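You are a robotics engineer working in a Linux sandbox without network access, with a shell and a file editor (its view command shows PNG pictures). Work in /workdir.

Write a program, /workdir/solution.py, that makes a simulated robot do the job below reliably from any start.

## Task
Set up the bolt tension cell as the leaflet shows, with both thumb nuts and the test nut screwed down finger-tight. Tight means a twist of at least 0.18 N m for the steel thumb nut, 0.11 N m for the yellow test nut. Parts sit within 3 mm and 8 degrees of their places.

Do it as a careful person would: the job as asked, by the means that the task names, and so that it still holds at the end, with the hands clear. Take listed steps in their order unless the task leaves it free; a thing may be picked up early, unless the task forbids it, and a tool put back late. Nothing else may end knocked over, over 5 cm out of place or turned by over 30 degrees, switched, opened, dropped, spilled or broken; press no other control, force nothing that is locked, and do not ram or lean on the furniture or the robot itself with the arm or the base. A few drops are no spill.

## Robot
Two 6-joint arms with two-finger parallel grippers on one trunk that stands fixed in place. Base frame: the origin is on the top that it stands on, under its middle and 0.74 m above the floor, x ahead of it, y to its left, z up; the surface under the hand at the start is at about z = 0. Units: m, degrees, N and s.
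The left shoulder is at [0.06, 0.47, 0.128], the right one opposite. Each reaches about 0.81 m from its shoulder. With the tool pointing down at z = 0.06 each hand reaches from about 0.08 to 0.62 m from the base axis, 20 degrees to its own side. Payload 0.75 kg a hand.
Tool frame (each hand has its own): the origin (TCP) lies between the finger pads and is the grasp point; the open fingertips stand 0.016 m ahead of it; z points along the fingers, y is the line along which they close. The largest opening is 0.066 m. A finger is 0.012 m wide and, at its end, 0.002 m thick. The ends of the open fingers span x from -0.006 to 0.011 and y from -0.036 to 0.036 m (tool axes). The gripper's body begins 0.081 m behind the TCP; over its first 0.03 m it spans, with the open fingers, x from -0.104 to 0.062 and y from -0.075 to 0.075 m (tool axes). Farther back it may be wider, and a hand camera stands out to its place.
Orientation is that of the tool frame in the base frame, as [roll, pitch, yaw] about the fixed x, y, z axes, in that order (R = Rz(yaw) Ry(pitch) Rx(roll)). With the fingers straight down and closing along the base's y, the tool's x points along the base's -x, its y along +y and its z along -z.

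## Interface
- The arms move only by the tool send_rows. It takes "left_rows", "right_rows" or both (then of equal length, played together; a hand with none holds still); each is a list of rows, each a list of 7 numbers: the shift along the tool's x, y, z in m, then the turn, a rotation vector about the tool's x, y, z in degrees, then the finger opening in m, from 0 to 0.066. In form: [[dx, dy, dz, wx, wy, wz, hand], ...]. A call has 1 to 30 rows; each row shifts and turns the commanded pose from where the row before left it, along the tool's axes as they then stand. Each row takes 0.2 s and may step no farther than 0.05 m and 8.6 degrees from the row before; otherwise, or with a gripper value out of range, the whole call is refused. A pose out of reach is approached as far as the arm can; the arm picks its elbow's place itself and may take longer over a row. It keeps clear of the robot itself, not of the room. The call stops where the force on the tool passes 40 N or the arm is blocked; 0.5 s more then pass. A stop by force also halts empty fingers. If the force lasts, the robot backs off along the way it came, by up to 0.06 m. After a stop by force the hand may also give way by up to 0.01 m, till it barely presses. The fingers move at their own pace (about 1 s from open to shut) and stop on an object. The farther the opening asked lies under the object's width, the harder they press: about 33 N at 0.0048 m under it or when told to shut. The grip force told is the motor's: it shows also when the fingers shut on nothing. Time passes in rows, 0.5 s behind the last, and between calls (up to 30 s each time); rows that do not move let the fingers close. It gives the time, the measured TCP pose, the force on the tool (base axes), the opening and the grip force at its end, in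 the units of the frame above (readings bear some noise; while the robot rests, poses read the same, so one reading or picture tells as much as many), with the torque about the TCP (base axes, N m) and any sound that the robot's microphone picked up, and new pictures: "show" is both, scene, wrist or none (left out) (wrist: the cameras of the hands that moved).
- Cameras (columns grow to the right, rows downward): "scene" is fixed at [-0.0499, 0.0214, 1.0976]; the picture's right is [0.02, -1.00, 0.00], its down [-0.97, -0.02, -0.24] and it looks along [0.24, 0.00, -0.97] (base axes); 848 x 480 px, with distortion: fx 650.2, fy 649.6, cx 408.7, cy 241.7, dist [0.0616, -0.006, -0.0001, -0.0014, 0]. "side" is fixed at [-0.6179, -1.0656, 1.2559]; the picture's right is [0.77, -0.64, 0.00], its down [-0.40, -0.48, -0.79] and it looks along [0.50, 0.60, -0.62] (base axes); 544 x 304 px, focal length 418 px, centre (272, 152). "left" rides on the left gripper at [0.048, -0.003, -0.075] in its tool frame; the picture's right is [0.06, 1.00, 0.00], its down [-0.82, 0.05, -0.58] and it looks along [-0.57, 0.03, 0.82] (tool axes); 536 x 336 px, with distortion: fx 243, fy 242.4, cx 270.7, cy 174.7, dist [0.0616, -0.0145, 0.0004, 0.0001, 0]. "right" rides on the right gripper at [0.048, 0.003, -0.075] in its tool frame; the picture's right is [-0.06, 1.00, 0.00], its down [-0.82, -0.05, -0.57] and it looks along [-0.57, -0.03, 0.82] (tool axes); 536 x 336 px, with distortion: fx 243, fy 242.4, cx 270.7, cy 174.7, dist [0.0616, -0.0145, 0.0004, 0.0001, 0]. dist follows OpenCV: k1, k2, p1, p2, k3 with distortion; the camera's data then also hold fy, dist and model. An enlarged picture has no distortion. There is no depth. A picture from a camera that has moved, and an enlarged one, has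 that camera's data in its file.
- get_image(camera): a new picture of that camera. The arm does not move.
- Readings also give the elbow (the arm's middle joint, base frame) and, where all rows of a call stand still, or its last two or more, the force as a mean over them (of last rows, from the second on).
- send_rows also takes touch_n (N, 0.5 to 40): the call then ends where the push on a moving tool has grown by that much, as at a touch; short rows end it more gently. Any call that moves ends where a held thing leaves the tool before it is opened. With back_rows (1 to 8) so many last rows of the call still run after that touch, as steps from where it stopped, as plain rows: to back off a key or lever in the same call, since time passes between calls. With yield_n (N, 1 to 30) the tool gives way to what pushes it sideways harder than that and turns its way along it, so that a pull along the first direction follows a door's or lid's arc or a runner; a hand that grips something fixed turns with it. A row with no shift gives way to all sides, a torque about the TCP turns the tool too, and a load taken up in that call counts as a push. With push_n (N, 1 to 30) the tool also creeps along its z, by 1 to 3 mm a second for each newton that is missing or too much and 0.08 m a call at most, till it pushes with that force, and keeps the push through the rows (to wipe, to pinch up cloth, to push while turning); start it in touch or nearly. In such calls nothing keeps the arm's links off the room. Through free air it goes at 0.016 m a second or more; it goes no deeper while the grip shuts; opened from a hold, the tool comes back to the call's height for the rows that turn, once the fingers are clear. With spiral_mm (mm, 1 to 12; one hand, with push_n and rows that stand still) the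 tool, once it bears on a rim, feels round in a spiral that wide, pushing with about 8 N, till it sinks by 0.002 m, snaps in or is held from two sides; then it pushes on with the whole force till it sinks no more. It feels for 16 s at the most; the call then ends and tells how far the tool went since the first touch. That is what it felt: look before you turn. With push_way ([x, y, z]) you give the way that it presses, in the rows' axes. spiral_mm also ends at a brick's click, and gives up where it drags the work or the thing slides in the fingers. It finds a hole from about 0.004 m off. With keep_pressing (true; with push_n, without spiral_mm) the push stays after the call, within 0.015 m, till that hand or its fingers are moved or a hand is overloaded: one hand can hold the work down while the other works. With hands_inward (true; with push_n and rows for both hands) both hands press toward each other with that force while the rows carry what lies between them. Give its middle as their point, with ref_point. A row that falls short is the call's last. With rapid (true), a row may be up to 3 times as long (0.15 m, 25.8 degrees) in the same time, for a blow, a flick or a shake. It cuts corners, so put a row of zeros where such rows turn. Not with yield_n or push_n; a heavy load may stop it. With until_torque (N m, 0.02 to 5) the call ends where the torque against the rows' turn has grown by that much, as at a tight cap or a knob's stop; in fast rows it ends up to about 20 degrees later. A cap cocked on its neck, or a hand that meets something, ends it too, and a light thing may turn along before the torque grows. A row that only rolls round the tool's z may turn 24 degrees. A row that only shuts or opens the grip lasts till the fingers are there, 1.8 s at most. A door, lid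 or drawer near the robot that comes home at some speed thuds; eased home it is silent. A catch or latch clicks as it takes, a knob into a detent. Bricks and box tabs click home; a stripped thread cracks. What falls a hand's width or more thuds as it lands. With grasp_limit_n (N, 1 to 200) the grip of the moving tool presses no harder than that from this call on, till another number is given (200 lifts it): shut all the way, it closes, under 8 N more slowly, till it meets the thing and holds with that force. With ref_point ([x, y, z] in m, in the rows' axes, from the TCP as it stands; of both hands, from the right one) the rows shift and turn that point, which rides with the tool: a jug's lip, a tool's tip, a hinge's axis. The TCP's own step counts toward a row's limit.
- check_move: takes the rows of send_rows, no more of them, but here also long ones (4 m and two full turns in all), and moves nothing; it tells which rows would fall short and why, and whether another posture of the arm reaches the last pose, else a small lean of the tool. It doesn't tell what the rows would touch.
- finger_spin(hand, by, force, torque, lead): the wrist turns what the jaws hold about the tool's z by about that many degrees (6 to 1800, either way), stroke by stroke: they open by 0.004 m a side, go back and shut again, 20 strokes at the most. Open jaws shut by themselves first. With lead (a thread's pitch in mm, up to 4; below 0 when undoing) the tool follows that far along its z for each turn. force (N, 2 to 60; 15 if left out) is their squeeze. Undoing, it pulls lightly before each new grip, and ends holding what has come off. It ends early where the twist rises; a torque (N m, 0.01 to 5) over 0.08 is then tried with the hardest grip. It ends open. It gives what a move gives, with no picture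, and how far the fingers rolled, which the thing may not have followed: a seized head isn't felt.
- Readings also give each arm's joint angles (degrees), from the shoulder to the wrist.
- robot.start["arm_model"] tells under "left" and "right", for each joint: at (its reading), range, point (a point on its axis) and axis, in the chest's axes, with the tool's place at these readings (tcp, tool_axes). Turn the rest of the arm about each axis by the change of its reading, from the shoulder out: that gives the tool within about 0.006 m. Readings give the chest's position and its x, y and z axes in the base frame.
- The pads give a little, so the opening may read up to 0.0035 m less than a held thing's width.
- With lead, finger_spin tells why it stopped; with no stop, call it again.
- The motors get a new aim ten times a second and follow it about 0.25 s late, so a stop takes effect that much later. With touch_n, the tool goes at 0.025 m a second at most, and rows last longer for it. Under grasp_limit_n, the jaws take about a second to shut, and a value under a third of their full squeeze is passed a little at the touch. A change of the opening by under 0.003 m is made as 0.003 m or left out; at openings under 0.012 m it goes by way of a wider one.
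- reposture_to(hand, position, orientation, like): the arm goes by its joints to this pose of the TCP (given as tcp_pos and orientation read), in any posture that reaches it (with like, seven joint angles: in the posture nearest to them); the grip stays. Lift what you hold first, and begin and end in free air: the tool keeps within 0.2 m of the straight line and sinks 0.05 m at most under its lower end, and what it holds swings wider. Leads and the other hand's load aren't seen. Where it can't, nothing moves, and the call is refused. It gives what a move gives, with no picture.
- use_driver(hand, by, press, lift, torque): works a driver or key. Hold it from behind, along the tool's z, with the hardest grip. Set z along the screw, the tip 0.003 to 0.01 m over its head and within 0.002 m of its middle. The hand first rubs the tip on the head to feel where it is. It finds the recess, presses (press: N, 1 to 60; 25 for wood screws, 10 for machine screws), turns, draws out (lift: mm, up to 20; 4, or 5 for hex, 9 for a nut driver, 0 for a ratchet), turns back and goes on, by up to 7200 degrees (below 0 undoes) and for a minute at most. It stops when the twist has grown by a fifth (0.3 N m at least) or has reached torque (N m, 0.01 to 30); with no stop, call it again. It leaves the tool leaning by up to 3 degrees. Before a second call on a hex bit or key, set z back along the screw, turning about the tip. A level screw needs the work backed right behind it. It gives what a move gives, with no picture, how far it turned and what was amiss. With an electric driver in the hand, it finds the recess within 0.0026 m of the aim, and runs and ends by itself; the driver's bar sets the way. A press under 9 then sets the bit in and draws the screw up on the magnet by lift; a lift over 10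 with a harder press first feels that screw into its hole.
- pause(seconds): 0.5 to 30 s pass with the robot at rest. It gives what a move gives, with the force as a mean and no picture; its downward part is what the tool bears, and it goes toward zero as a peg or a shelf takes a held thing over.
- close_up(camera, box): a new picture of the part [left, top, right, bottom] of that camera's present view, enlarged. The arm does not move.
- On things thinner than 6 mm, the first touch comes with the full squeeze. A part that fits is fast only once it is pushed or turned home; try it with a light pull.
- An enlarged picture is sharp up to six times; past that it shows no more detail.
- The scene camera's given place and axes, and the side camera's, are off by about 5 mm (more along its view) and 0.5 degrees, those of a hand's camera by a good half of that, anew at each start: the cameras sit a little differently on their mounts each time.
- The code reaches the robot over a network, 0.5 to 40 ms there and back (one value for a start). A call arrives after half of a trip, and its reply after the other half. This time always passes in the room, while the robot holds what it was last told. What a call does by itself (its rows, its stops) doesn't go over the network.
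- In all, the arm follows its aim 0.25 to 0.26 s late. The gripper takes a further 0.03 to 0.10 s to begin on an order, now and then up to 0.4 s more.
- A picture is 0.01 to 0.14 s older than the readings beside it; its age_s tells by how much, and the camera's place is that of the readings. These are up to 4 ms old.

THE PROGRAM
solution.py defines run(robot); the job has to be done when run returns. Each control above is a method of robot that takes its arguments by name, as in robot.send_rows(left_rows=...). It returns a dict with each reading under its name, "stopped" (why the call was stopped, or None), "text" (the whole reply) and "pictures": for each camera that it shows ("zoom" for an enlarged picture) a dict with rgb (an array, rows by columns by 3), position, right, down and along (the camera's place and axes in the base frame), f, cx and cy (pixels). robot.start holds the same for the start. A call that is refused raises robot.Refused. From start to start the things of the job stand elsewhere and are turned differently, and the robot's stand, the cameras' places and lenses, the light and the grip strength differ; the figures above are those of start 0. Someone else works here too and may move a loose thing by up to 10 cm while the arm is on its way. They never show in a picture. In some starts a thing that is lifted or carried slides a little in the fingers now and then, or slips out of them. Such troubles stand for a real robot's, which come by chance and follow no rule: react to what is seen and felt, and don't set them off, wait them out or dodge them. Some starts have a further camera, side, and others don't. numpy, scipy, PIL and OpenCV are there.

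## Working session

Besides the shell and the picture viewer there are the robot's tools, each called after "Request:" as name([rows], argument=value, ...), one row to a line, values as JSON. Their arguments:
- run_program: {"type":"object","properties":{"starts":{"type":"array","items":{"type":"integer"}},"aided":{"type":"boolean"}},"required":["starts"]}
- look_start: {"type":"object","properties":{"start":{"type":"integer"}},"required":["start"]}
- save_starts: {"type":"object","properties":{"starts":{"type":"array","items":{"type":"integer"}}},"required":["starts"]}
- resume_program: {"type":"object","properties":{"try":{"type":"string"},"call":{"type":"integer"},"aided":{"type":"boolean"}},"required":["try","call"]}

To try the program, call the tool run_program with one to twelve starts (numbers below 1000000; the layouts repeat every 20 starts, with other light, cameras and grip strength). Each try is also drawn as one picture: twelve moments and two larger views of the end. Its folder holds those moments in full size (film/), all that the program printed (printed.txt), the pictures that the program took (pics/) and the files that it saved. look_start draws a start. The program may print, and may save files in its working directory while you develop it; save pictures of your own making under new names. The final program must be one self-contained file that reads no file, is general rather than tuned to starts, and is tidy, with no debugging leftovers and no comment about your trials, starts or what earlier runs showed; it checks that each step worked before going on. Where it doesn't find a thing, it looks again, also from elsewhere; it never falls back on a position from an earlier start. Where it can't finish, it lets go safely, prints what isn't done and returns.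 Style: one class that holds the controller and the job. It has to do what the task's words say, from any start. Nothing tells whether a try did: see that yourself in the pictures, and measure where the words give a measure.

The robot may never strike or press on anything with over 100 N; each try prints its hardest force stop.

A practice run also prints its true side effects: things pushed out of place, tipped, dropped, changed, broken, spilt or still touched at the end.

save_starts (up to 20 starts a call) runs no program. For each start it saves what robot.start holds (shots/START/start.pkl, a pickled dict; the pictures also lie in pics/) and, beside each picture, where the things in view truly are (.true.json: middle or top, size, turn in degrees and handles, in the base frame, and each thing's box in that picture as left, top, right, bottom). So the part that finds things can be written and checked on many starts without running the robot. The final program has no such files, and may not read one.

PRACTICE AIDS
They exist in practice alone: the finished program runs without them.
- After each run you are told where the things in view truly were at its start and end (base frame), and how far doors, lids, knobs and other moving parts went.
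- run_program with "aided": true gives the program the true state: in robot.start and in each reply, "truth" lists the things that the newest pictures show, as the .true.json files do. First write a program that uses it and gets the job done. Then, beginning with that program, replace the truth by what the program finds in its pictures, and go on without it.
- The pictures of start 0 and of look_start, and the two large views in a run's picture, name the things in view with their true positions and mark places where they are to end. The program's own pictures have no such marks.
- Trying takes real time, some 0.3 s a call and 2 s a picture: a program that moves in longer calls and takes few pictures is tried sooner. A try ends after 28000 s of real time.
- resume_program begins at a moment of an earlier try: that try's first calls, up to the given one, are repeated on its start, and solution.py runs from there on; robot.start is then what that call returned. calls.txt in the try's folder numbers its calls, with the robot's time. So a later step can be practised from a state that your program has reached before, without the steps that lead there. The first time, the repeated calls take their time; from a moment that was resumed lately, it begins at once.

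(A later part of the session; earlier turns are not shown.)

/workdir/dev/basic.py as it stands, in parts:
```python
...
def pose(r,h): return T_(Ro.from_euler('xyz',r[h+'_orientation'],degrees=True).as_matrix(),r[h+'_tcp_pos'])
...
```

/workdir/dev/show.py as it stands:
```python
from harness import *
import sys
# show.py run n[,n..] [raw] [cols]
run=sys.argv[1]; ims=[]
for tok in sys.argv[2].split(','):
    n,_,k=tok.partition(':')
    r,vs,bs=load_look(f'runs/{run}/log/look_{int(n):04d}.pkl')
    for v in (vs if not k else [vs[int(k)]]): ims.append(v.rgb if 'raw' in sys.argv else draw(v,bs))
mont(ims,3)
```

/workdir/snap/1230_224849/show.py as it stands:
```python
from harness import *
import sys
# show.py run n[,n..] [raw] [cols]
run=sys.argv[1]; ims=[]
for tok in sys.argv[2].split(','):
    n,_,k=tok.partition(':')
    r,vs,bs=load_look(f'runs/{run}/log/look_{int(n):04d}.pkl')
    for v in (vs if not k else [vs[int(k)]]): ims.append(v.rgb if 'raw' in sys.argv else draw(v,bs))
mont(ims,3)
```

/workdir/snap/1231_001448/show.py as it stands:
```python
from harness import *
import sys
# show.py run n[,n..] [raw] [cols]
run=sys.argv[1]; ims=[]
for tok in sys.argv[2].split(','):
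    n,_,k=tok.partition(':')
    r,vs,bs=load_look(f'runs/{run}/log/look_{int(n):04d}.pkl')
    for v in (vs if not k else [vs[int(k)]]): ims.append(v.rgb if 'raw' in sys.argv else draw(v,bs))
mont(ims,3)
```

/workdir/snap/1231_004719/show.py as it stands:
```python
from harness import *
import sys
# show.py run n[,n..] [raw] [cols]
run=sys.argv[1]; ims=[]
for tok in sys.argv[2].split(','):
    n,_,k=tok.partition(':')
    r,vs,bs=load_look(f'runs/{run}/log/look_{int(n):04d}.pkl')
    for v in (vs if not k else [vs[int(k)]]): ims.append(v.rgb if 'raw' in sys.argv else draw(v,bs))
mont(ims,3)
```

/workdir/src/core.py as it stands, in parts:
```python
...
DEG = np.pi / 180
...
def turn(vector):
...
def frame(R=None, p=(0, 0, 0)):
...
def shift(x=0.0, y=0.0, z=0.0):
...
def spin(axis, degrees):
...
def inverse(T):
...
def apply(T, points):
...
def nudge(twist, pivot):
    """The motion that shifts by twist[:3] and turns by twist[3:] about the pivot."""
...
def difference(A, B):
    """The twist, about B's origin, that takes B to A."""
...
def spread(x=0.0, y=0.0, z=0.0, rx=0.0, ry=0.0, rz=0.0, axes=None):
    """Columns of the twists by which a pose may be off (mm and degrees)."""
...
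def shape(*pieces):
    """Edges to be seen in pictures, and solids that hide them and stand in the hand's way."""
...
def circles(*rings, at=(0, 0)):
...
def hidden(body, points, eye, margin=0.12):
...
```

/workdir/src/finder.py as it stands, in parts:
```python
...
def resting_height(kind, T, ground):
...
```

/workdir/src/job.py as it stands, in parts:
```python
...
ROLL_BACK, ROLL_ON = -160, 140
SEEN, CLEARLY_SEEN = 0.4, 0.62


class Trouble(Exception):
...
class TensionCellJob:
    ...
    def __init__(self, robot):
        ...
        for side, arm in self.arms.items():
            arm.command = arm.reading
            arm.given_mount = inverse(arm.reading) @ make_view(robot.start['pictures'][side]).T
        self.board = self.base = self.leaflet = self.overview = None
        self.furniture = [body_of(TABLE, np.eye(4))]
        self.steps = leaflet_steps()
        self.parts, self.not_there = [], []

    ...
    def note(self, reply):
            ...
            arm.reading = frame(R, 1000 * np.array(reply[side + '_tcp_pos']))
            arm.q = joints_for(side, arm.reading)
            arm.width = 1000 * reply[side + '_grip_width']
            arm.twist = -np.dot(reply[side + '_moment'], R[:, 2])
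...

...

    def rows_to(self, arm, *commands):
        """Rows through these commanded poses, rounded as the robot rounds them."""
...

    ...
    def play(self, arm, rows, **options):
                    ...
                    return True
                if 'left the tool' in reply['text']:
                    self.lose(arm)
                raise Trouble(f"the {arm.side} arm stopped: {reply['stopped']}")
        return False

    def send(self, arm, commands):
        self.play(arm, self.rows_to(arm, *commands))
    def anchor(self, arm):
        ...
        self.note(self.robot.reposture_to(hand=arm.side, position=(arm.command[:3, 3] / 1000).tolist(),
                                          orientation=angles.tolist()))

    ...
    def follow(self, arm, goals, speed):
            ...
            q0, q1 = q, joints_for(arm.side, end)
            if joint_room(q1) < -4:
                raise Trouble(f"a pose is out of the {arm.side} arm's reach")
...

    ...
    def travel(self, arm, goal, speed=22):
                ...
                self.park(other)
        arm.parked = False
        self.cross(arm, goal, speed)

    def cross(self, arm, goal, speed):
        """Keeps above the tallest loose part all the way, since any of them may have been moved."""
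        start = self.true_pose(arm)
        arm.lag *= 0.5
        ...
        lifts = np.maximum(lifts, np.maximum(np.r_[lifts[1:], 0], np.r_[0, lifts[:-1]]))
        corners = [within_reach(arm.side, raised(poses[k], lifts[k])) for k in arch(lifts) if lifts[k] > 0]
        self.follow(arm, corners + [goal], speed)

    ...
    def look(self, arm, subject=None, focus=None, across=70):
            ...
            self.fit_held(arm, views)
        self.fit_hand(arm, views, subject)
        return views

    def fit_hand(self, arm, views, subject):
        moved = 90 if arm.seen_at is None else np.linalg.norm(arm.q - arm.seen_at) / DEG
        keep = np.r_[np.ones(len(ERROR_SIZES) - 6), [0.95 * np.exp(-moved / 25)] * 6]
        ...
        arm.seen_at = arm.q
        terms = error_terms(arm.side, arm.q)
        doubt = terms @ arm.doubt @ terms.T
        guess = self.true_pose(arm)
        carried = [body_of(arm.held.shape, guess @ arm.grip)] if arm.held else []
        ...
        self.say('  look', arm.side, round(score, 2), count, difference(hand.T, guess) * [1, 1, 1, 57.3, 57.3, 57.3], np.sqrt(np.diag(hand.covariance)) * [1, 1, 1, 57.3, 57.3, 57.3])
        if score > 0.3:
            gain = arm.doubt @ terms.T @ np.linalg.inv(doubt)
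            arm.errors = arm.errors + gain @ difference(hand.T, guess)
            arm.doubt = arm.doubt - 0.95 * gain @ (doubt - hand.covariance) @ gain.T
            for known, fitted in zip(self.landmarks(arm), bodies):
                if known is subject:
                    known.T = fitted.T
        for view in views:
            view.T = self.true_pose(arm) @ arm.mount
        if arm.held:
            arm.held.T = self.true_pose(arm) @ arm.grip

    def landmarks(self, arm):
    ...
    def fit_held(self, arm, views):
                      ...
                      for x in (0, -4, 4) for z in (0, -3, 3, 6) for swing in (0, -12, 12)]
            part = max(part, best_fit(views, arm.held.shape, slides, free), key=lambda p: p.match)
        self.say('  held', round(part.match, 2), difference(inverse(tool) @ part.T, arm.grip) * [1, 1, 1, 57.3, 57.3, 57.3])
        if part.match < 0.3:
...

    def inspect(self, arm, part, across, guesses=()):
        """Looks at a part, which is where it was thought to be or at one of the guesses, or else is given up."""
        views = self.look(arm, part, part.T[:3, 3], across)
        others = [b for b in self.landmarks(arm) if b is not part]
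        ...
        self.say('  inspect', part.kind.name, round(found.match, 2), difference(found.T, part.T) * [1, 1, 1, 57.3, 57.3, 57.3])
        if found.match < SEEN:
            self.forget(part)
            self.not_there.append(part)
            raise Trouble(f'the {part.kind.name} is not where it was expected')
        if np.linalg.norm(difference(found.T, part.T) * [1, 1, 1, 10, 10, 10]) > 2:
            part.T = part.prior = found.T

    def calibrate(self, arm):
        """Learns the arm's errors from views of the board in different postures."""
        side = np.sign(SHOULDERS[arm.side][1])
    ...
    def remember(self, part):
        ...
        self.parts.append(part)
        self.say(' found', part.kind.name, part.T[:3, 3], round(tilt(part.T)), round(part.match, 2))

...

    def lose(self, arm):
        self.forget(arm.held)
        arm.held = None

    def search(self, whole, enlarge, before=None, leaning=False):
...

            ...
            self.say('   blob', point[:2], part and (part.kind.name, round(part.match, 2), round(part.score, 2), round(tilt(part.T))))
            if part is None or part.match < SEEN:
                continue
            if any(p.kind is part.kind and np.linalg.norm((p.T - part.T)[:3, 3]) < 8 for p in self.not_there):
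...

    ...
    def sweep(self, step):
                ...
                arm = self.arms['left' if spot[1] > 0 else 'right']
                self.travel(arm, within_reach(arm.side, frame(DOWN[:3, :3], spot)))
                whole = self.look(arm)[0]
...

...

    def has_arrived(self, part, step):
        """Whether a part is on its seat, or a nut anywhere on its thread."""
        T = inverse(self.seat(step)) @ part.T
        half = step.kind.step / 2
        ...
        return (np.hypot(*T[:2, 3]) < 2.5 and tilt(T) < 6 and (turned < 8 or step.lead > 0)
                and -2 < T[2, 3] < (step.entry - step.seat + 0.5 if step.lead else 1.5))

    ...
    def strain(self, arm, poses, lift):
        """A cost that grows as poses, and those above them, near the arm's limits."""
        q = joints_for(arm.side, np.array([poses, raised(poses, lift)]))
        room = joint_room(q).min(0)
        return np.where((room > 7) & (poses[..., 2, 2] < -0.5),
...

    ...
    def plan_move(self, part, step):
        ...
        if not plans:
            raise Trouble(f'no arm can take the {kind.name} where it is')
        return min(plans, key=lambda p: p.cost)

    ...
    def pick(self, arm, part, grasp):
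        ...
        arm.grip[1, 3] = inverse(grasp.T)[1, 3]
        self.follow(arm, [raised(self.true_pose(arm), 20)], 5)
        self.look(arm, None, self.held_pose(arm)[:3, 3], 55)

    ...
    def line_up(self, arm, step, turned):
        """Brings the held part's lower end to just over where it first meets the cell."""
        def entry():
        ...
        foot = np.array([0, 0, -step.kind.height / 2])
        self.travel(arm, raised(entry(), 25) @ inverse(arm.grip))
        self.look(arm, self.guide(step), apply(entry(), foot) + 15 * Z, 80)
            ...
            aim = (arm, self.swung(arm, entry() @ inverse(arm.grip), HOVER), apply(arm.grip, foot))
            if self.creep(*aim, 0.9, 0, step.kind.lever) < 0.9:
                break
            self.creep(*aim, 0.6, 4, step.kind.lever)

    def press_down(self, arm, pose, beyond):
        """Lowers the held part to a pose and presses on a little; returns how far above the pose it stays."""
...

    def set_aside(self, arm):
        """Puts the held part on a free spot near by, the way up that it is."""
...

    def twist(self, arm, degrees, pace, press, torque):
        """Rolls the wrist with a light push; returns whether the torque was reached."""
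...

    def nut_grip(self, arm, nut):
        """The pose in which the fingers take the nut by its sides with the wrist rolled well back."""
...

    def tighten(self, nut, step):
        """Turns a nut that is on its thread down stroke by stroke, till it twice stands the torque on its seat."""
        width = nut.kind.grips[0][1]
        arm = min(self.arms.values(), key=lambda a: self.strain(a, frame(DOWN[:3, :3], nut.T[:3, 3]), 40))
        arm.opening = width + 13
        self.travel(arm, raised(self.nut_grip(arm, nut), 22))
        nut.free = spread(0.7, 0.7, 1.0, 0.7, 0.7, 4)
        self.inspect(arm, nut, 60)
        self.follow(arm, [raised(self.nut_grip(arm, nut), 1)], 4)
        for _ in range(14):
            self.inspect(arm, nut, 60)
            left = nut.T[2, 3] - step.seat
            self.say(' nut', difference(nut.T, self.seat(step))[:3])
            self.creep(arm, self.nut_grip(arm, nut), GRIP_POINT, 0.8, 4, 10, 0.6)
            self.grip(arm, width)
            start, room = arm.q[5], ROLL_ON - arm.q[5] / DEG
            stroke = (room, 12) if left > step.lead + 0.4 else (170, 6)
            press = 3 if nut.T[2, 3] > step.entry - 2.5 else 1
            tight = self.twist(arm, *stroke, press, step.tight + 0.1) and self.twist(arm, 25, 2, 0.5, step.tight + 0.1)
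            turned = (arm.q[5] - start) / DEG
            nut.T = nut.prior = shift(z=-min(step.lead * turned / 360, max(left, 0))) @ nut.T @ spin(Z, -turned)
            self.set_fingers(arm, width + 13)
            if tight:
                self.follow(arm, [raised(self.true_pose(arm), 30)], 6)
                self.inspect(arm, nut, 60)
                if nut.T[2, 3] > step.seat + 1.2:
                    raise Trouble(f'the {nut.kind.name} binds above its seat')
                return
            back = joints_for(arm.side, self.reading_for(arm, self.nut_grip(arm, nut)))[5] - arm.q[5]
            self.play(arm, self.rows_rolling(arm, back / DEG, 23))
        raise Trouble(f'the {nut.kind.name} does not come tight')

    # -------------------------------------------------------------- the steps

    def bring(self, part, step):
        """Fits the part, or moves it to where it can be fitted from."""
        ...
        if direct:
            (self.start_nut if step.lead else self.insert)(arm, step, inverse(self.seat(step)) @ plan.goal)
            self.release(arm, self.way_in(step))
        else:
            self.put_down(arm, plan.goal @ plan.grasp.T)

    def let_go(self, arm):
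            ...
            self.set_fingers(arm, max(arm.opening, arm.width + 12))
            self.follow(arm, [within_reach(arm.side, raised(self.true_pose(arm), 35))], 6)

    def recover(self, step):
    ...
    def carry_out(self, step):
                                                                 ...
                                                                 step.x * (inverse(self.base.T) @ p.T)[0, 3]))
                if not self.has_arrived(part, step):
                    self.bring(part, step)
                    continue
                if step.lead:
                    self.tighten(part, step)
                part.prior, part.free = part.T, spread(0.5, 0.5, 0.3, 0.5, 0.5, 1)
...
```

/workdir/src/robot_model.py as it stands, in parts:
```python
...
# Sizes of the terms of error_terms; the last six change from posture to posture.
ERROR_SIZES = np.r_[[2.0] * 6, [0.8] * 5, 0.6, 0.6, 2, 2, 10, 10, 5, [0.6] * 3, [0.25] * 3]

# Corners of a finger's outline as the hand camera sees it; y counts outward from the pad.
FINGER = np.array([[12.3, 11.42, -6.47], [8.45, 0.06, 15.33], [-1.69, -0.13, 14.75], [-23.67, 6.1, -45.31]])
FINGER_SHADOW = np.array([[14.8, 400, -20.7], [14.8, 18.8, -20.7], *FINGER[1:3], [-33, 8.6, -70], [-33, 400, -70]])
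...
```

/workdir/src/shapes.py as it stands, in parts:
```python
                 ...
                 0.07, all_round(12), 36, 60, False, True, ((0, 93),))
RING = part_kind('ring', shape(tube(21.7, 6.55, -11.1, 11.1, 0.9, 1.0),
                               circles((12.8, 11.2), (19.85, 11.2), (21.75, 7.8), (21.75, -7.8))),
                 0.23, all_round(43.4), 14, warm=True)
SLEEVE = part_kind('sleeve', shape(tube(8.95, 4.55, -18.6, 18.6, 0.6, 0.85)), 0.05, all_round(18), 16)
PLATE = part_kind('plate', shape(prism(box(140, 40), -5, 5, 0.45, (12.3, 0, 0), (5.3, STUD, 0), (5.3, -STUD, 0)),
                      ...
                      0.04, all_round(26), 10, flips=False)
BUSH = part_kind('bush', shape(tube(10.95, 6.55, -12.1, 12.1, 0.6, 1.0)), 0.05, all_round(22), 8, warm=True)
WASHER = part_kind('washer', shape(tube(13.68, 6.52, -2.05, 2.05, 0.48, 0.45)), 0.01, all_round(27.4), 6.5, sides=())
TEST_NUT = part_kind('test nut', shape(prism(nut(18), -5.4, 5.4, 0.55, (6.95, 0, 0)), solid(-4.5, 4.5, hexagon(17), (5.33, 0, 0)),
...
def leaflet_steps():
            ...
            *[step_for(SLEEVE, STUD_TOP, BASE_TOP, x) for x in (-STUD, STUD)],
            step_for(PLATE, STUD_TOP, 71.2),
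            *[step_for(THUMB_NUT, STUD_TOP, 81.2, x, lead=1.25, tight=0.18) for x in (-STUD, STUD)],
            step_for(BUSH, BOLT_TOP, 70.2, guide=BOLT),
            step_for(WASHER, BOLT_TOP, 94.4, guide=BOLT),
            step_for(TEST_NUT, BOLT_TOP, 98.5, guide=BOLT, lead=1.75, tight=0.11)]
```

```bash
cd /workdir && cat runs/017_start*/say.txt | grep "  look" | awk '{s=$4; c=$5; b=int(s*20)/20; n[b]++; if(s<0.6) print}' | cut -c1-140 | head -50; ./py dev/jcalls.py 017_start48 453 463 right | cut -c1-160
```

```text
[521]   look left 0.08 2013 [0.29 0.27 0.72 0.52 0.27 0.25] [0.18 0.12 0.27 0.05 0.09 0.08]
[526]   look left 0.12 1491 [0.76 0.62 0.7  0.59 0.32 0.48] [0.24 0.15 0.33 0.06 0.09 0.08]
[75]   look left 0.5 56 [-0.1  -0.3   0.23 -0.07 -0.1   0.08] [0.2  0.25 0.26 0.18 0.18 0.07]
[253]   look left 0.22 833 [-0.91 -0.89 -0.54  0.01 -0.14  0.08] [0.12 0.27 0.45 0.12 0.12 0.06]
[1218]   look right 0.52 104 [-0.51  0.31  0.01 -0.05 -0.17 -0.18] [0.13 0.22 0.29 0.15 0.14 0.15]
[1225]   look right 0.19 625 [-0.23  0.1  -0.04 -0.05 -0.13  0.05] [0.1  0.17 0.22 0.11 0.1  0.06]
[1323]   look right 0.54 113 [-0.15  0.29 -0.22 -0.14 -0.21 -0.18] [0.12 0.21 0.27 0.15 0.14 0.14]
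[1332]   look right 0.18 607 [-0.2   0.16  0.04 -0.07 -0.04  0.08] [0.12 0.19 0.24 0.13 0.12 0.06]
[1365]   look right 0.57 107 [-0.22  0.07 -0.03 -0.05 -0.17 -0.21] [0.11 0.18 0.25 0.13 0.13 0.12]
[1373]   look right 0.18 610 [ 0.15  0.24  0.19 -0.18 -0.13  0.12] [0.12 0.18 0.22 0.12 0.11 0.06]
[391]   look left 0.16 2033 [-2.79 -1.47  0.36  0.56  1.5   0.5 ] [0.13 0.09 0.13 0.05 0.05 0.06]
[396]   look left 0.52 1378 [-6.9   0.76 -1.11  0.86  0.54  0.22] [0.16 0.15 0.12 0.05 0.06 0.05]
[425]   look right 0.55 1523 [-5.96  0.01 -2.09  0.54  0.4   0.27] [0.11 0.13 0.18 0.08 0.07 0.06]
[428]   look right 0.57 1363 [-1.13 -0.13  0.75 -0.05 -0.03 -0.17] [0.15 0.18 0.16 0.1  0.08 0.07]
[434]   look right 0.58 1417 [-0.66 -0.1   0.09  0.05 -0.09  0.  ] [0.13 0.16 0.14 0.09 0.08 0.07]
[440]   look right 0.56 1350 [-0.81 -0.19  0.17  0.06 -0.1   0.  ] [0.13 0.17 0.14 0.09 0.08 0.07]
[446]   look right 0.58 1452 [-0.53 -0.19  0.16  0.04 -0.07  0.12] [0.13 0.17 0.15 0.09 0.08 0.07]
[459]   look right 0.38 2797 [-3.73 -3.07 -0.37  0.52 -0.04  1.  ] [0.15 0.2  0.1  0.04 0.06 0.04]
[472]   look right 0.48 2808 [-0.81 -0.83  0.27  0.21 -0.25 -0.17] [0.13 0.11 0.1  0.04 0.05 0.04]
[483]   look left 0.15 1164 [-1.88 -0.5   0.11  0.14  0.53 -0.52] [0.17 0.14 0.21 0.12 0.11 0.09]
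[469]   look left 0.23 2098 [-1.56  0.41  0.83  0.09  1.33  0.38] [0.12 0.13 0.11 0.05 0.05 0.06]
[485]   look left 0.55 3043 [-7.   -0.69 -0.73 -0.32  0.62  0.64] [0.12 0.18 0.08 0.09 0.06 0.04]
[525]   look left 0.43 2212 [-6.33  0.11 -1.    0.24  0.21  0.18] [0.11 0.14 0.08 0.04 0.05 0.05]
[588]   look left 0.5 2036 [-2.56  1.27  0.64 -0.06  1.07  0.72] [0.09 0.09 0.11 0.05 0.04 0.06]
[591]   look left 0.56 1984 [-6.03  2.2  -0.66  0.01  0.28  0.14] [0.07 0.07 0.07 0.04 0.04 0.05]
[606]   look left 0.11 2326 [ 0.38  2.25 -1.53  0.95  0.48 -0.16] [0.14 0.19 0.25 0.1  0.09 0.08]
[611]   look left 0.22 2160 [-0.45  3.92 -0.44  0.25  0.19 -0.49] [0.18 0.14 0.24 0.06 0.08 0.06]
[318]   look right 0.59 2150 [-0.14 -0.35  0.25 -0.13  0.1  -0.05] [0.1  0.1  0.12 0.05 0.05 0.05]
[332]   look right 0.4 2040 [-0.12 -0.46 -0.07 -0.01 -0.05 -0.07] [0.1  0.18 0.08 0.07 0.04 0.04]
[792]   look left 0.59 314 [-1.31 -2.89 -0.82 -0.49 -0.26 -0.75] [0.12 0.23 0.17 0.07 0.06 0.08]
[816]   look left 0.29 190 [-0.08  0.09 -0.22 -0.04 -0.05 -0.16] [0.12 0.25 0.24 0.1  0.1  0.12]
[954]   look right 0.13 103 [-0.45  0.55  0.08  0.14  0.03  0.02] [0.35 0.27 0.58 0.25 0.2  0.24]
[977]   look right 0.5 53 [-0.24 -0.01 -0.34 -0.04  0.17  0.03] [0.42 0.22 0.46 0.19 0.18 0.22]
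[427]   look right 0.57 1888 [-0.33  0.11  0.02  0.25 -0.31  0.17] [0.14 0.1  0.09 0.04 0.06 0.04]
[510]   look right 0.53 2358 [-0.65 -0.04  0.4   0.39 -0.26 -0.04] [0.05 0.03 0.08 0.05 0.03 0.04]
453 26 q [ 61.4   46.34  39.4    0.11  94.74 139.71] e [ 0.27 -0.74  0.54  0.39 -0.38  0.38] F [-0.7, -4.5, 3.8]  
454 2 q [ 61.45  46.27  38.78   0.1   95.3  139.96] e [-0.04 -1.79  0.87  0.01 -0.86 -0.19] F [-4.1, -6.5, -2.3]  
455 2 q [ 61.48  46.34  38.63   0.18  95.44 140.  ] e [-0.02 -1.96  0.34 -0.08 -0.41  0.02] F [-2.6, -4.3, -2.8]  
456 2 q [ 61.5   46.37  38.8    0.04  95.25 140.01] e [-0.04 -2.    0.18  0.06 -0.22  0.01] F [-0.5, -1.8, -1.2]  ['heard: thud']
457 15 q [ 61.51  50.81  23.56   0.02 105.92 139.62] e [ 0.05 -0.33 -0.9  -0.07  0.47 -0.25] F [-3.6, -8.0, -2.5]  
461 2 q [ 61.52  50.91  25.29   0.02 104.86 139.63] e [-0.   -1.98 -1.53  0.    0.78  0.04] F [1.8, 1.9, 0.5]  
463 2 q [ 61.5   50.8   25.62   0.03 104.79 139.62] e [ 0.03 -1.78 -0.12 -0.01 -0.2   0.07] F [-1.1, -1.5, -0.2]  
```

```bash
cd /workdir && rm -rf src_old2 && cp -r src src_old2 && python3 - <<'E'
def sub(path,pairs):
    s=open(path).read()
    for a,b in pairs:
        assert s.count(a)==1,(s.count(a),a)
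        s=s.replace(a,b)
    open(path,'w').write(s)

sub('src/shapes.py',[
("""shape(tube(21.7, 6.55, -11.1, 11.1, 0.9, 1.0),
                               circles((12.8, 11.2), (19.85, 11.2), (21.75, 7.8), (21.75, -7.8))),""",
"""shape(tube(22, 6.6, -11, 11, 0.7, 0.95),
                               circles((13, 11.1), (19.95, 11.1), (22.05, 7.8), (22.05, -7.8))),"""),
("tube(8.95, 4.55, -18.6, 18.6, 0.6, 0.85)","tube(8.98, 4.55, -18.5, 18.5, 0.6, 0.85)"),
("tube(10.95, 6.55, -12.1, 12.1, 0.6, 1.0)","tube(11.12, 6.6, -12, 12, 0.6, 1.0)"),
("tube(13.68, 6.52, -2.05, 2.05, 0.48, 0.45)","tube(13.95, 6.6, -2, 2, 0.4, 0.45)"),
("step_for(PLATE, STUD_TOP, 71.2)","step_for(PLATE, STUD_TOP, 71.0)"),
("STUD_TOP, 81.2, x","STUD_TOP, 81.0, x"),
("BOLT_TOP, 70.2,","BOLT_TOP, 70.0,"),
("BOLT_TOP, 94.4,","BOLT_TOP, 94.0,"),
("BOLT_TOP, 98.5,","BOLT_TOP, 98.0,"),
])
sub('src/robot_model.py',[
("""0.6, 0.6, 2, 2, 10, 10, 5, [0.6] * 3, [0.25] * 3]
""","""0.6, 0.6, 2, 2, 10, 10, 5, [0.6] * 3, [0.25] * 3]
# How much they seem to change when the board has been pushed.
BOARD_PUSHED = np.r_[1.0, [0] * 14, 7, 7, [0] * 7]
"""),
])
sub('src/job.py',[
("""SEEN, CLEARLY_SEEN = 0.4, 0.62
""","""SEEN, CLEARLY_SEEN = 0.4, 0.62
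SEATING_TORQUE, SPARE_TORQUE = 0.08, 0.1
"""),
("""            arm.q = joints_for(side, arm.reading)
""","""            arm.q, arm.posture = joints_for(side, arm.reading), list(reply[side + '_joint angles'])
"""),
("""    def rows_to(self, arm, *commands):""",'''    def reachable(self, arm, pose):
        return self.true_pose(arm, within_reach(arm.side, self.reading_for(arm, pose)))

    def rows_to(self, arm, *commands):'''),
("""                arm.command = arm.reading
                if 'torque grew' in reply['text']:
                    return True
                if 'left the tool' in reply['text']:
                    self.lose(arm)
                raise""","""                if 'left the tool' in reply['text']:
                    self.lose(arm)
                self.anchor(arm)
                if 'torque grew' in reply['text']:
                    return True
                raise"""),
("""                                          orientation=angles.tolist()))""",
"""                                          orientation=angles.tolist(), like=arm.posture))"""),
("""            if joint_room(q1) < -4:""","""            if joint_room(q1) < min(joint_room(q0), 0) - 4:"""),
("""        arm.parked = False
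        self.cross(arm, goal, speed)
""","""        arm.parked = False
        self.cross(arm, goal, speed)

    def rise(self, arm, height):
        self.follow(arm, [self.reachable(arm, raised(self.true_pose(arm), height))], 6)
"""),
("[within_reach(arm.side, raised(poses[k], lifts[k])) for k","[self.reachable(arm, raised(poses[k], lifts[k])) for k"),
("""        self.fit_hand(arm, views, subject)
        return views

    def fit_hand(self, arm, views, subject):
        moved""",'''        if not self.fit_hand(arm, views, subject, 0):
            self.fit_hand(arm, views, subject, np.diag(BOARD_PUSHED ** 2))
        for view in views:
            view.T = self.true_pose(arm) @ arm.mount
        if arm.held:
            arm.held.T = self.held_pose(arm)
        return views

    def fit_hand(self, arm, views, subject, more_doubt):
        """Updates the arm's errors, as a Kalman filter does; returns False if the views tell against the fit."""
        moved'''),
("""        terms = error_terms(arm.side, arm.q)
        doubt = terms @ arm.doubt @ terms.T
""","""        terms, before = error_terms(arm.side, arm.q), arm.doubt + more_doubt
        doubt = terms @ before @ terms.T
"""),
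("""        if score > 0.3:
            gain = arm.doubt @ terms.T @ np.linalg.inv(doubt)
            arm.errors = arm.errors + gain @ difference(hand.T, guess)
            arm.doubt = arm.doubt - 0.95 * gain @ (doubt - hand.covariance) @ gain.T
            for known, fitted in zip(self.landmarks(arm), bodies):
                if known is subject:
                    known.T = fitted.T
        for view in views:
            view.T = self.true_pose(arm) @ arm.mount
        if arm.held:
            arm.held.T = self.true_pose(arm) @ arm.grip
""","""        if score < 0.48:
            return count < 1000
        gain = before @ terms.T @ np.linalg.inv(doubt)
        arm.errors = arm.errors + gain @ difference(hand.T, guess)
        arm.doubt = before - 0.95 * gain @ (doubt - hand.covariance) @ gain.T
        for known, fitted in zip(self.landmarks(arm), bodies):
            if known is subject:
                known.T = fitted.T
        return True
"""),
("""            part = max(part, best_fit(views, arm.held.shape, slides, free), key=lambda p: p.match)
""","""            slid = best_fit(views, arm.held.shape, slides, free)
            part = slid if slid.match > part.match + 0.1 else part
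"""),
('''    def inspect(self, arm, part, across, guesses=()):
        """Looks at a part, which is where it was thought to be or at one of the guesses, or else is given up."""
''','''    def inspect(self, arm, part, across, guesses=(), rest=None):
        """Looks at a part, which is where it was thought to be or at one of the guesses, or else is given up.
        If it is about as high as the pose `rest` and looks as if it lay like that, it is taken to."""
'''),
("""        if found.match < SEEN:
            self.forget(part)
            self.not_there.append(part)
            raise Trouble(f'the {part.kind.name} is not where it was expected')
        if np.linalg.norm(difference(found.T, part.T) * [1, 1, 1, 10, 10, 10]) > 2:
""","""        if found.match < SEEN:
            self.give_up(part, 'is not where it was expected')
        if rest is not None and abs(found.T[2, 3] - rest[2, 3]) < 2.2:
            resting = best_fit(views, part.shape, [rest], spread(1, 1, 0.05, 0.1, 0.1, 3), others)
            self.say('  resting', round(resting.match, 2), difference(resting.T, found.T) * [1, 1, 1, 57.3, 57.3, 57.3])
            if resting.match > found.match - 0.05:
                part.T = part.prior = found.T = resting.T
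        if np.linalg.norm(difference(found.T, part.T) * [1, 1, 1, 10, 10, 10]) > 2:
"""),
("""    def lose(self, arm):
""","""    def give_up(self, part, reason):
        self.forget(part)
        self.not_there.append(part)
        raise Trouble(f'the {part.kind.name} {reason}')

    def lose(self, arm):
"""),
("""            if part is None or part.match < SEEN:
""","""            if part is None or part.match < SEEN or hidden(self.leaflet, part.T[None, :3, 3], whole.T[:3, 3])[0]:
"""),
("self.travel(arm, within_reach(arm.side, frame(DOWN[:3, :3], spot)))","self.travel(arm, self.reachable(arm, frame(DOWN[:3, :3], spot)))"),
("""        q = joints_for(arm.side, np.array([poses, raised(poses, lift)]))
""","""        sample = frame(DOWN[:3, :3], poses.reshape(-1, 4, 4)[0, :3, 3])
        wrist_error = apply(self.reading_for(arm, sample), -LINKS[5]) - apply(sample, -LINKS[5])
        q = joints_for(arm.side, frame(p=wrist_error) @ np.array([poses, raised(poses, lift)]))
"""),
("""            raise Trouble(f'no arm can take the {kind.name} where it is')
""","""            self.give_up(part, 'cannot be taken where it seems to be')
"""),
("""        self.follow(arm, [raised(self.true_pose(arm), 20)], 5)
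""","""        self.rise(arm, 20)
"""),
('''        """Brings the held part's lower end to just over where it first meets the cell."""''',
 '''        """Brings the held part's lower end to just over where it first meets the cell; returns the miss."""'''),
("self.travel(arm, raised(entry(), 25) @ inverse(arm.grip))","self.travel(arm, self.reachable(arm, raised(entry(), 25) @ inverse(arm.grip)))"),
("""            if self.creep(*aim, 0.9, 0, step.kind.lever) < 0.9:
                break
            self.creep(*aim, 0.6, 4, step.kind.lever)
""","""            miss = self.creep(*aim, 0.9, 0, step.kind.lever)
            if miss < 0.9:
                break
            miss = self.creep(*aim, 0.6, 4, step.kind.lever)
        return miss
"""),
])
s=open('src/job.py').read()
a=s.index("    def press_down("); b=s.index("    def set_aside(")
s=s[:a]+'''    def work_down(self, arm, pose, slack, pushes):
        """Lowers the held part to a pose, and where it sticks, pushes and wiggles; returns how far above it stays.
        The arm is soft, so a push is given by how many mm the command lies beyond the part."""
        def above():
            return self.held_pose(arm)[2, 3] - pose[2, 3]

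        self.follow(arm, [raised(pose, -2) @ inverse(arm.grip)], 2.5)
        self.say('  pressed', difference(self.held_pose(arm), pose) * [1, 1, 1, 57.3, 57.3, 57.3], self.robot.last[arm.side + '_contact_force'])
        for push in pushes:
            if above() > slack:
                self.follow(arm, [raised(pose, -max(push - above(), 3)) @ inverse(arm.grip)], 2.5)
                self.say('  pushed', difference(self.held_pose(arm), pose) * [1, 1, 1, 57.3, 57.3, 57.3], self.robot.last[arm.side + '_contact_force'])
            if above() > slack:
                self.wiggle(arm, 2.5)
                self.say('  wiggled', difference(self.held_pose(arm), pose) * [1, 1, 1, 57.3, 57.3, 57.3], self.robot.last[arm.side + '_contact_force'])
        return above()

    def wiggle(self, arm, size):
        middle = arm.command
        angles = np.arange(12) * 60 * DEG
        twists = [[size * np.cos(a), size * np.sin(a), 0, 0, 0, size * np.sin(1.5 * a) / 40] for a in angles]
        self.send(arm, [nudge(np.array(t), middle[:3, 3]) @ middle for t in twists] + [middle])

    def insert(self, arm, step, turned):
        """Takes the held part down to its seat, or a tight one well on its way there."""
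        for _ in range(4):
            self.line_up(arm, step, turned)
            self.dip(arm, self.held_pose(arm)[2, 3] - step.entry + 3)
            self.say('  dipped', difference(self.held_pose(arm), self.station(step, step.entry) @ turned) * [1, 1, 1, 57.3, 57.3, 57.3])
            if step.entry - step.seat < 12 or self.work_down(arm, self.station(step, step.entry - 7) @ turned, 3, [12]) < 3:
                if self.work_down(arm, self.seat(step) @ turned, 1.2, [12, 17]) < (7 if step.kind is BUSH else 1.5):
                    return
            self.follow(arm, [self.reachable(arm, self.station(step, step.entry + 8) @ turned @ inverse(arm.grip))], 4)
        raise Trouble(f'the {step.kind.name} does not go home')

    def release(self, arm, rest, guesses=()):
        """Lets go, draws the fingers off and looks how the part stands."""
        part = arm.held
        part.T = part.prior = self.held_pose(arm)
        part.free = spread(1.5, 1.5, 1.5, 2, 2, 3)
        self.relax(arm)
        arm.held = None
        self.set_fingers(arm, arm.width + 12)
        self.rise(arm, max(35, part.kind.depth + 8))
        self.inspect(arm, part, 70, [rest, *guesses], rest)
        self.say(' released', part.kind.name, difference(inverse(self.base.T) @ part.T, np.eye(4)) * [1, 1, 1, 57.3, 57.3, 57.3])

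    def nearest_arm(self, part):
        return min(self.arms.values(), key=lambda arm: self.strain(arm, frame(DOWN[:3, :3], part.T[:3, 3]), 40))

    def push_home(self, bush, step):
        """Pushes a bush that sticks in the plate down with the fingertips, one on each side of the bolt."""
        def on_top(height):
            return frame(level, bush.T[:3, 3] + Z * (BUSH.height / 2 + height)) @ shift(-3.3, 0, -15.6)

        arm = self.nearest_arm(bush)
        level = DOWN[:3, :3] @ turn(-Z * joints_for(arm.side, frame(DOWN[:3, :3], bush.T[:3, 3]))[5])
        arm.opening = 30
        self.travel(arm, self.reachable(arm, on_top(30)))
        self.inspect(arm, bush, 70)
        self.follow(arm, [on_top(3)], 5)
        self.set_fingers(arm, 16)
        self.creep(arm, on_top(2), GRIP_POINT, 0.7, 5, 3)
        self.dip(arm, 3)
        self.note(self.robot.send_rows(**{arm.side + '_rows': self.rows_to(arm, *[arm.command] * 15)}, push_n=24))
        self.say('  pushed home', difference(self.true_pose(arm), on_top(0)), self.robot.last[arm.side + '_contact_force'], self.robot.last['text'][-300:])
        self.anchor(arm)
        self.set_fingers(arm, 30)
        self.rise(arm, 35)
        self.inspect(arm, bush, 70, self.way_in(step), self.seat(step))

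    def put_down(self, arm, tool):
        """Takes the hand to a pose over the board, lowers it till the part or the hand nearly touches, and lets go."""
        part = arm.held
        self.travel(arm, raised(tool, 20))
        self.look(arm, None, self.held_pose(arm)[:3, 3], 80)
        points = np.vstack([hand_points(arm.width + 12), apply(arm.grip, part.kind.hull)])
        tool = raised(tool, 20.7 - self.clearance(apply(raised(tool, 20), points), part))
        self.follow(arm, [raised(tool, 1.5)], 3)
        self.creep(arm, tool, GRIP_POINT, 1.5, 3, 3, 1.5)
        rest = levelled(part.kind, self.held_pose(arm))
        rest[2, 3] = resting_height(part.kind, rest, [self.board])
        self.release(arm, rest)
        self.forget(part)
        self.remember(part)

'''+s[b:]
a=s.index("    def twist("); b=s.index("    def nut_grip(")
s=s[:a]+'''    def twist(self, arm, degrees, pace, press):
        """Rolls the wrist with a light push; returns whether the nut began to bind."""
        self.send(arm, [raised(self.lead(arm, arm.q, np.eye(6)[1]), -press)])
        start = arm.q[5]
        binds = self.play(arm, self.rows_rolling(arm, degrees, pace), until_torque=SEATING_TORQUE)
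        self.say('  twisted', round((arm.q[5] - start) / DEG), 'of', round(degrees), binds, round(arm.twist, 2))
        self.relax(arm)
        return binds

    def wring(self, arm, enough):
        """Turns on in small steps, till the twist is enough or the fingers must have slipped; returns its peak."""
        twists = [0.0]
        while len(twists) <= 8 and twists[-1] < enough:
            self.play(arm, self.rows_rolling(arm, 3, 4))
            twists.append(arm.twist)
        self.say('  wrung', np.array(twists[1:]), self.robot.last[arm.side + '_grip_force'])
        self.relax(arm)
        return max(twists)

    def start_nut(self, arm, step, turned):
        """Sets the held nut on its thread and gives it the first turn."""
        roll = joints_for(arm.side, self.seat(step) @ turned @ inverse(arm.grip))[5] / DEG
        if self.line_up(arm, step, turned @ spin(Z, roll - ROLL_BACK - 5)) > 1.6:
            raise Trouble(f'the {step.kind.name} could not be lined up with its thread')
        if tilt(DOWN @ arm.grip) > 6 or np.hypot(*arm.grip[:2, 3]) > 2:
            raise Trouble(f'the {step.kind.name} sits askew in the fingers')
        self.dip(arm, self.held_pose(arm)[2, 3] - step.entry + 4)
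        nut, grip = arm.held, arm.grip
        nut.T, arm.held = self.held_pose(arm), None
        self.twist(arm, ROLL_ON - arm.q[5] / DEG, 12, 3)
        arm.held, arm.grip = nut, grip

'''+s[b:]
a=s.index("    def tighten("); b=s.index("    # -------------------------------------------------------------- the steps")
s=s[:a]+'''    def tighten(self, nut, step):
        """Turns a nut that is on its thread down stroke by stroke, then wrings it till the twist has passed
        the asked one by SPARE_TORQUE: at once or, where the fingers slip before that, summed over new grips."""
        arm, width = self.nearest_arm(nut), nut.kind.grips[0][1]
        arm.opening = width + 13
        self.travel(arm, self.reachable(arm, raised(self.nut_grip(arm, nut), 22)))
        nut.free = spread(0.7, 0.7, 1.0, 0.7, 0.7, 4)
        self.inspect(arm, nut, 60)
        self.follow(arm, [raised(self.nut_grip(arm, nut), 1)], 4)
        spare = 0
        for _ in range(18):
            self.inspect(arm, nut, 60)
            left = nut.T[2, 3] - step.seat
            self.say(' nut', difference(nut.T, self.seat(step))[:3])
            self.creep(arm, self.nut_grip(arm, nut), GRIP_POINT, 0.9, 3, 10, 0.6)
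            self.grip(arm, width)
            start = arm.q[5]
            stroke = (ROLL_ON - start / DEG, 12) if left > step.lead + 0.4 else (170, 6)
            if spare > 0 or self.twist(arm, *stroke, 3 if nut.T[2, 3] > step.entry - 2.5 else 1):
                spare += max(self.wring(arm, step.tight + SPARE_TORQUE) - step.tight, 0)
            turned = (arm.q[5] - start) / DEG
            nut.T = nut.prior = shift(z=-min(step.lead * turned / 360, max(left, 0))) @ nut.T @ spin(Z, -turned)
            self.set_fingers(arm, width + 13)
            if spare > SPARE_TORQUE - 0.005:
                self.rise(arm, 30)
                self.inspect(arm, nut, 60)
                self.say(' tight', difference(nut.T, self.seat(step))[:3])
                if nut.T[2, 3] > step.seat + 2:
                    raise Trouble(f'the {nut.kind.name} binds above its seat')
                return
            back = joints_for(arm.side, self.reading_for(arm, self.nut_grip(arm, nut)))[5] - arm.q[5]
            self.play(arm, self.rows_rolling(arm, back / DEG, 23))
        raise Trouble(f'the {nut.kind.name} does not come tight')

'''+s[b:]
open('src/job.py','w').write(s)
sub('src/job.py',[
("""            (self.start_nut if step.lead else self.insert)(arm, step, inverse(self.seat(step)) @ plan.goal)
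            self.release(arm, self.way_in(step))
""","""            (self.start_nut if step.lead else self.insert)(arm, step, inverse(self.seat(step)) @ plan.goal)
            rest = levelled(part.kind, self.held_pose(arm))
            rest[2, 3] = step.seat
            self.release(arm, rest, self.way_in(step))
"""),
("""            self.follow(arm, [within_reach(arm.side, raised(self.true_pose(arm), 35))], 6)
""","""            self.rise(arm, 35)
"""),
("""    def has_arrived(self, part, step):
        \"\"\"Whether a part is on its seat, or a nut anywhere on its thread.\"\"\"
""","""    def has_arrived(self, part, step, short=1.5):
        \"\"\"Whether a part is on its seat, or no more than `short` above it, or a nut anywhere on its thread.\"\"\"
"""),
("step.entry - step.seat + 0.5 if step.lead else 1.5))","step.entry - step.seat + 0.5 if step.lead else short))"),
("""                if not self.has_arrived(part, step):
                    self.bring(part, step)
                    continue
""","""                if not self.has_arrived(part, step):
                    sticks = part.kind is BUSH and self.has_arrived(part, step, 9)
                    (self.push_home if sticks else self.bring)(part, step)
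                    continue
"""),
("""        self.say(' found', part.kind.name, part.T[:3, 3], round(tilt(part.T)), round(part.match, 2))""",
"""        self.say(' found', part.kind.name, part.T[:3, 3], round(tilt(part.T)), round(getattr(part, 'match', 0), 2))"""),
])
E
grep -n "within_reach\|self.robot.last" src/job.py | cut -c1-140; ./py -c "import job"; cat py
```

```text
62:        return self.true_pose(arm, within_reach(arm.side, self.reading_for(arm, pose)))
675:        self.say('  pressed', difference(self.held_pose(arm), pose) * [1, 1, 1, 57.3, 57.3, 57.3], self.robot.last[arm.side + '_contact_
679:                self.say('  pushed', difference(self.held_pose(arm), pose) * [1, 1, 1, 57.3, 57.3, 57.3], self.robot.last[arm.side + '_c
682:                self.say('  wiggled', difference(self.held_pose(arm), pose) * [1, 1, 1, 57.3, 57.3, 57.3], self.robot.last[arm.side + '_
733:        self.say('  pushed home', difference(self.true_pose(arm), on_top(0)), self.robot.last[arm.side + '_contact_force'], self.robot.l
784:        self.say('  wrung', np.array(twists[1:]), self.robot.last[arm.side + '_grip_force'])
#!/bin/bash
rm -f /workdir/tmp/a.png
cd /workdir; PYTHONPATH=/workdir/dev:/workdir/src:$PYTHONPATH OMP_NUM_THREADS=1 OPENBLAS_NUM_THREADS=1 exec python3 "$@"
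```

```bash
cd /workdir; uniq -c runs/017_start59/printed.txt; awk '/checkpoint recover/{n++} n>=2' runs/017_start59/say.txt | grep -vE "creep|held" | cut -c1-150 | head -60
```

```text
      2 thumb nut: the thumb nut is not where it was expected
     10 thumb nut: no arm can take the thumb nut where it is
      1 Giving up: the thumb nut could not be fitted
      1 Not done: thumb nut, bush, washer, test nut
[510] == checkpoint recover t 764.1 cpu 183
[515]   look right 0.79 2885 [ 0.01  0.04 -0.03  0.06 -0.08  0.07] [0.05 0.05 0.1  0.04 0.03 0.03]
[515]   in the cell 0.05 [ 313.05 -143.95   98.04]
[517] board [318.13 -87.6    0.  ] (0.7071753123606236, 721)
[518]    still bush 0.73
[519]    still test nut 0.78
[520]    still washer 0.89
[521]    blob [433.98 299.96] ('thumb nut', 0.03, np.float64(-2.24), 90)
[522]    blob [ 421.99 -479.94] None
[523]    blob [198.01 -69.99] ('thumb nut', 0.15, np.float64(-1.09), 90)
[524]    blob [ 343.99 -131.98] ('thumb nut', 0.33, np.float64(0.85), 0)
[525]    blob [198.01 299.96] ('thumb nut', 0.18, np.float64(-0.8), 90)
[526]    blob [ 318.   -141.98] ('thumb nut', 0.32, np.float64(0.66), 0)
[527]    blob [338.   -45.99] None
[528]    blob [308.   -81.99] ('thumb nut', 0.13, np.float64(-1.37), 90)
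[529]    blob [ 336.   -103.99] ('thumb nut', 0.22, np.float64(-0.38), 90)
[530]    blob [ 316.   -101.99] ('thumb nut', 0.2, np.float64(-1.38), 85)
[531]    blob [ 194.01 -345.96] ('thumb nut', 0.14, np.float64(-0.78), 90)
[532]    blob [ 200.01 -167.98] ('thumb nut', 0.4, np.float64(0.94), 87)
[533]    blob [467.98 -43.99] ('thumb nut', 0.29, np.float64(0.44), 90)
[534]    blob [449.98 -83.99] ('thumb nut', 0.26, np.float64(0.13), 90)
[535]    blob [347.99 -16.  ] ('thumb nut', 0.15, np.float64(-0.93), 90)
[536]    blob [272. -16.] ('thumb nut', 0.27, np.float64(0.28), 90)
[537]    blob [449.98  10.  ] ('thumb nut', 0.45, np.float64(1.49), 74)
[538]    blob [ 272.   -165.98] ('thumb nut', 0.34, np.float64(0.95), 90)
[539]    blob [ 449.98 -287.97] ('thumb nut', 0.57, np.float64(3.01), 87)
[540]    blob [ 449.98 -267.97] ('thumb nut', 0.28, np.float64(0.28), 90)
[541]    blob [ 202.01 -137.98] ('thumb nut', 0.38, np.float64(1.29), 0)
[542]    blob [449.98 -49.99] ('thumb nut', 0.5, np.float64(1.94), 77)
[543]    blob [ 447.98 -197.98] None
[544]    blob [ 449.98 -239.97] ('thumb nut', 0.28, np.float64(0.27), 90)
[545]    blob [202.01 -10.  ] ('thumb nut', 0.21, np.float64(-0.44), 90)
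[546]    blob [371.99  69.99] None
[547]    blob [449.98 -20.  ] ('thumb nut', 0.41, np.float64(0.99), 74)
[548]    blob [447.98  93.99] ('thumb nut', 0.21, np.float64(-0.41), 90)
[549]    blob [447.98  69.99] ('thumb nut', 0.47, np.float64(1.55), 104)
[550]    blob [ 447.98 -161.98] ('thumb nut', 0.32, np.float64(0.68), 90)
[551]    blob [ 447.98 -143.98] ('thumb nut', 0.48, np.float64(1.72), 77)
[552]    blob [106.02 361.96] ('thumb nut', 0.18, np.float64(-0.88), 90)
[553]    blob [ 449.98 -121.99] ('thumb nut', 0.31, np.float64(0.61), 90)
[554]    blob [180.01 223.97] ('thumb nut', 0.21, np.float64(-0.41), 90)
[555]    blob [371.99  43.99] None
[556]    blob [160.02 415.95] ('thumb nut', 0.36, np.float64(1.19), 90)
[557]    blob [180.01 155.98] ('thumb nut', 0.2, np.float64(-0.53), 90)
[558]    blob [ 353.99 -323.96] None
[559]    blob [ 270.   -115.99] ('thumb nut', 0.16, np.float64(-0.96), 90)
[560]    blob [-17.96 535.94] ('thumb nut', 0.22, np.float64(-0.36), 90)
[561]    blob [ 381.99 -253.97] None
[562]    blob [ 373.99 -319.96] None
[563]    blob [  0.04 551.93] ('thumb nut', 0.22, np.float64(-0.32), 90)
[564]    blob [ 270.   -319.96] None
[565]    blob [469.98  59.99] None
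[566]    blob [162.02 503.94] ('thumb nut', 0.35, np.float64(1.12), 90)
[567]    blob [180.01 111.99] ('thumb nut', 0.16, np.float64(-1.02), 90)
[568]    blob [ 581.97 -579.93] ('thumb nut', 0.02, np.float64(-2.37), 90)
[569]    blob [ 26.03 361.96] ('thumb nut', 0.18, np.float64(-0.74), 90)
[570]    blob [180.01  36.  ] ('thumb nut', 0.2, np.float64(-0.53), 90)
[571]    blob [ 332.   -425.95] None
[572]    blob [20.03 32.  ] ('thumb nut', 0.45, np.float64(1.58), 87)
[573]    blob [ 619.96 -607.93] ('thumb nut', 0.12, np.float64(-1.29), 90)
```

```bash
cd /workdir && ./py dev/show.py 017_start59 510:1,515:0,526,524 raw; grep -E "^\[(49[0-9]|50[0-9])\]" runs/017_start59/say.txt | grep -v "look\|held" | tail -22 | cut -c1-130
```

```text
[490]    blob [ 268.   -321.96] None
[491]    blob [236.01 -71.99] None
[492]    blob [ 142.02 -317.96] None
[493]    blob [180.01  47.99] ('thumb nut', 0.16, np.float64(-0.97), 90)
[494]    blob [ 76.03 515.94] ('thumb nut', 0.14, np.float64(-1.15), 90)
[495]    blob [ 619.96 -607.93] ('thumb nut', 0.13, np.float64(-1.09), 90)
[496]    blob [ 276.   -401.95] None
[497]    blob [469.98  57.99] None
[498]    blob [345.99  69.99] None
[499]    blob [ 581.97 -581.93] ('thumb nut', 0.02, np.float64(-2.34), 90)
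[500]    blob [619.96 551.93] ('thumb nut', 0.05, np.float64(-1.94), 0)
[501]    blob [541.97 137.98] ('thumb nut', 0.23, np.float64(-0.2), 90)
[502]    blob [-17.96 535.94] ('thumb nut', 0.22, np.float64(-0.37), 90)
[503]    blob [276.   139.98] None
[504]    blob [  0.04 -34.  ] ('thumb nut', 0.37, np.float64(1.28), 90)
[504]  found thumb nut [ 310.81 -164.6    47.05] 90 0.6
[504] plan thumb nut move right 3.18 [ 29.38   8.01 133.64  81.34  42.31  53.21] [ 85.54  27.88  98.31 -52.72  41.77  92.56] [210.
[507]   inspect thumb nut 0.43 [ 0.6   0.01 -0.05  0.03 -0.    0.01]
```

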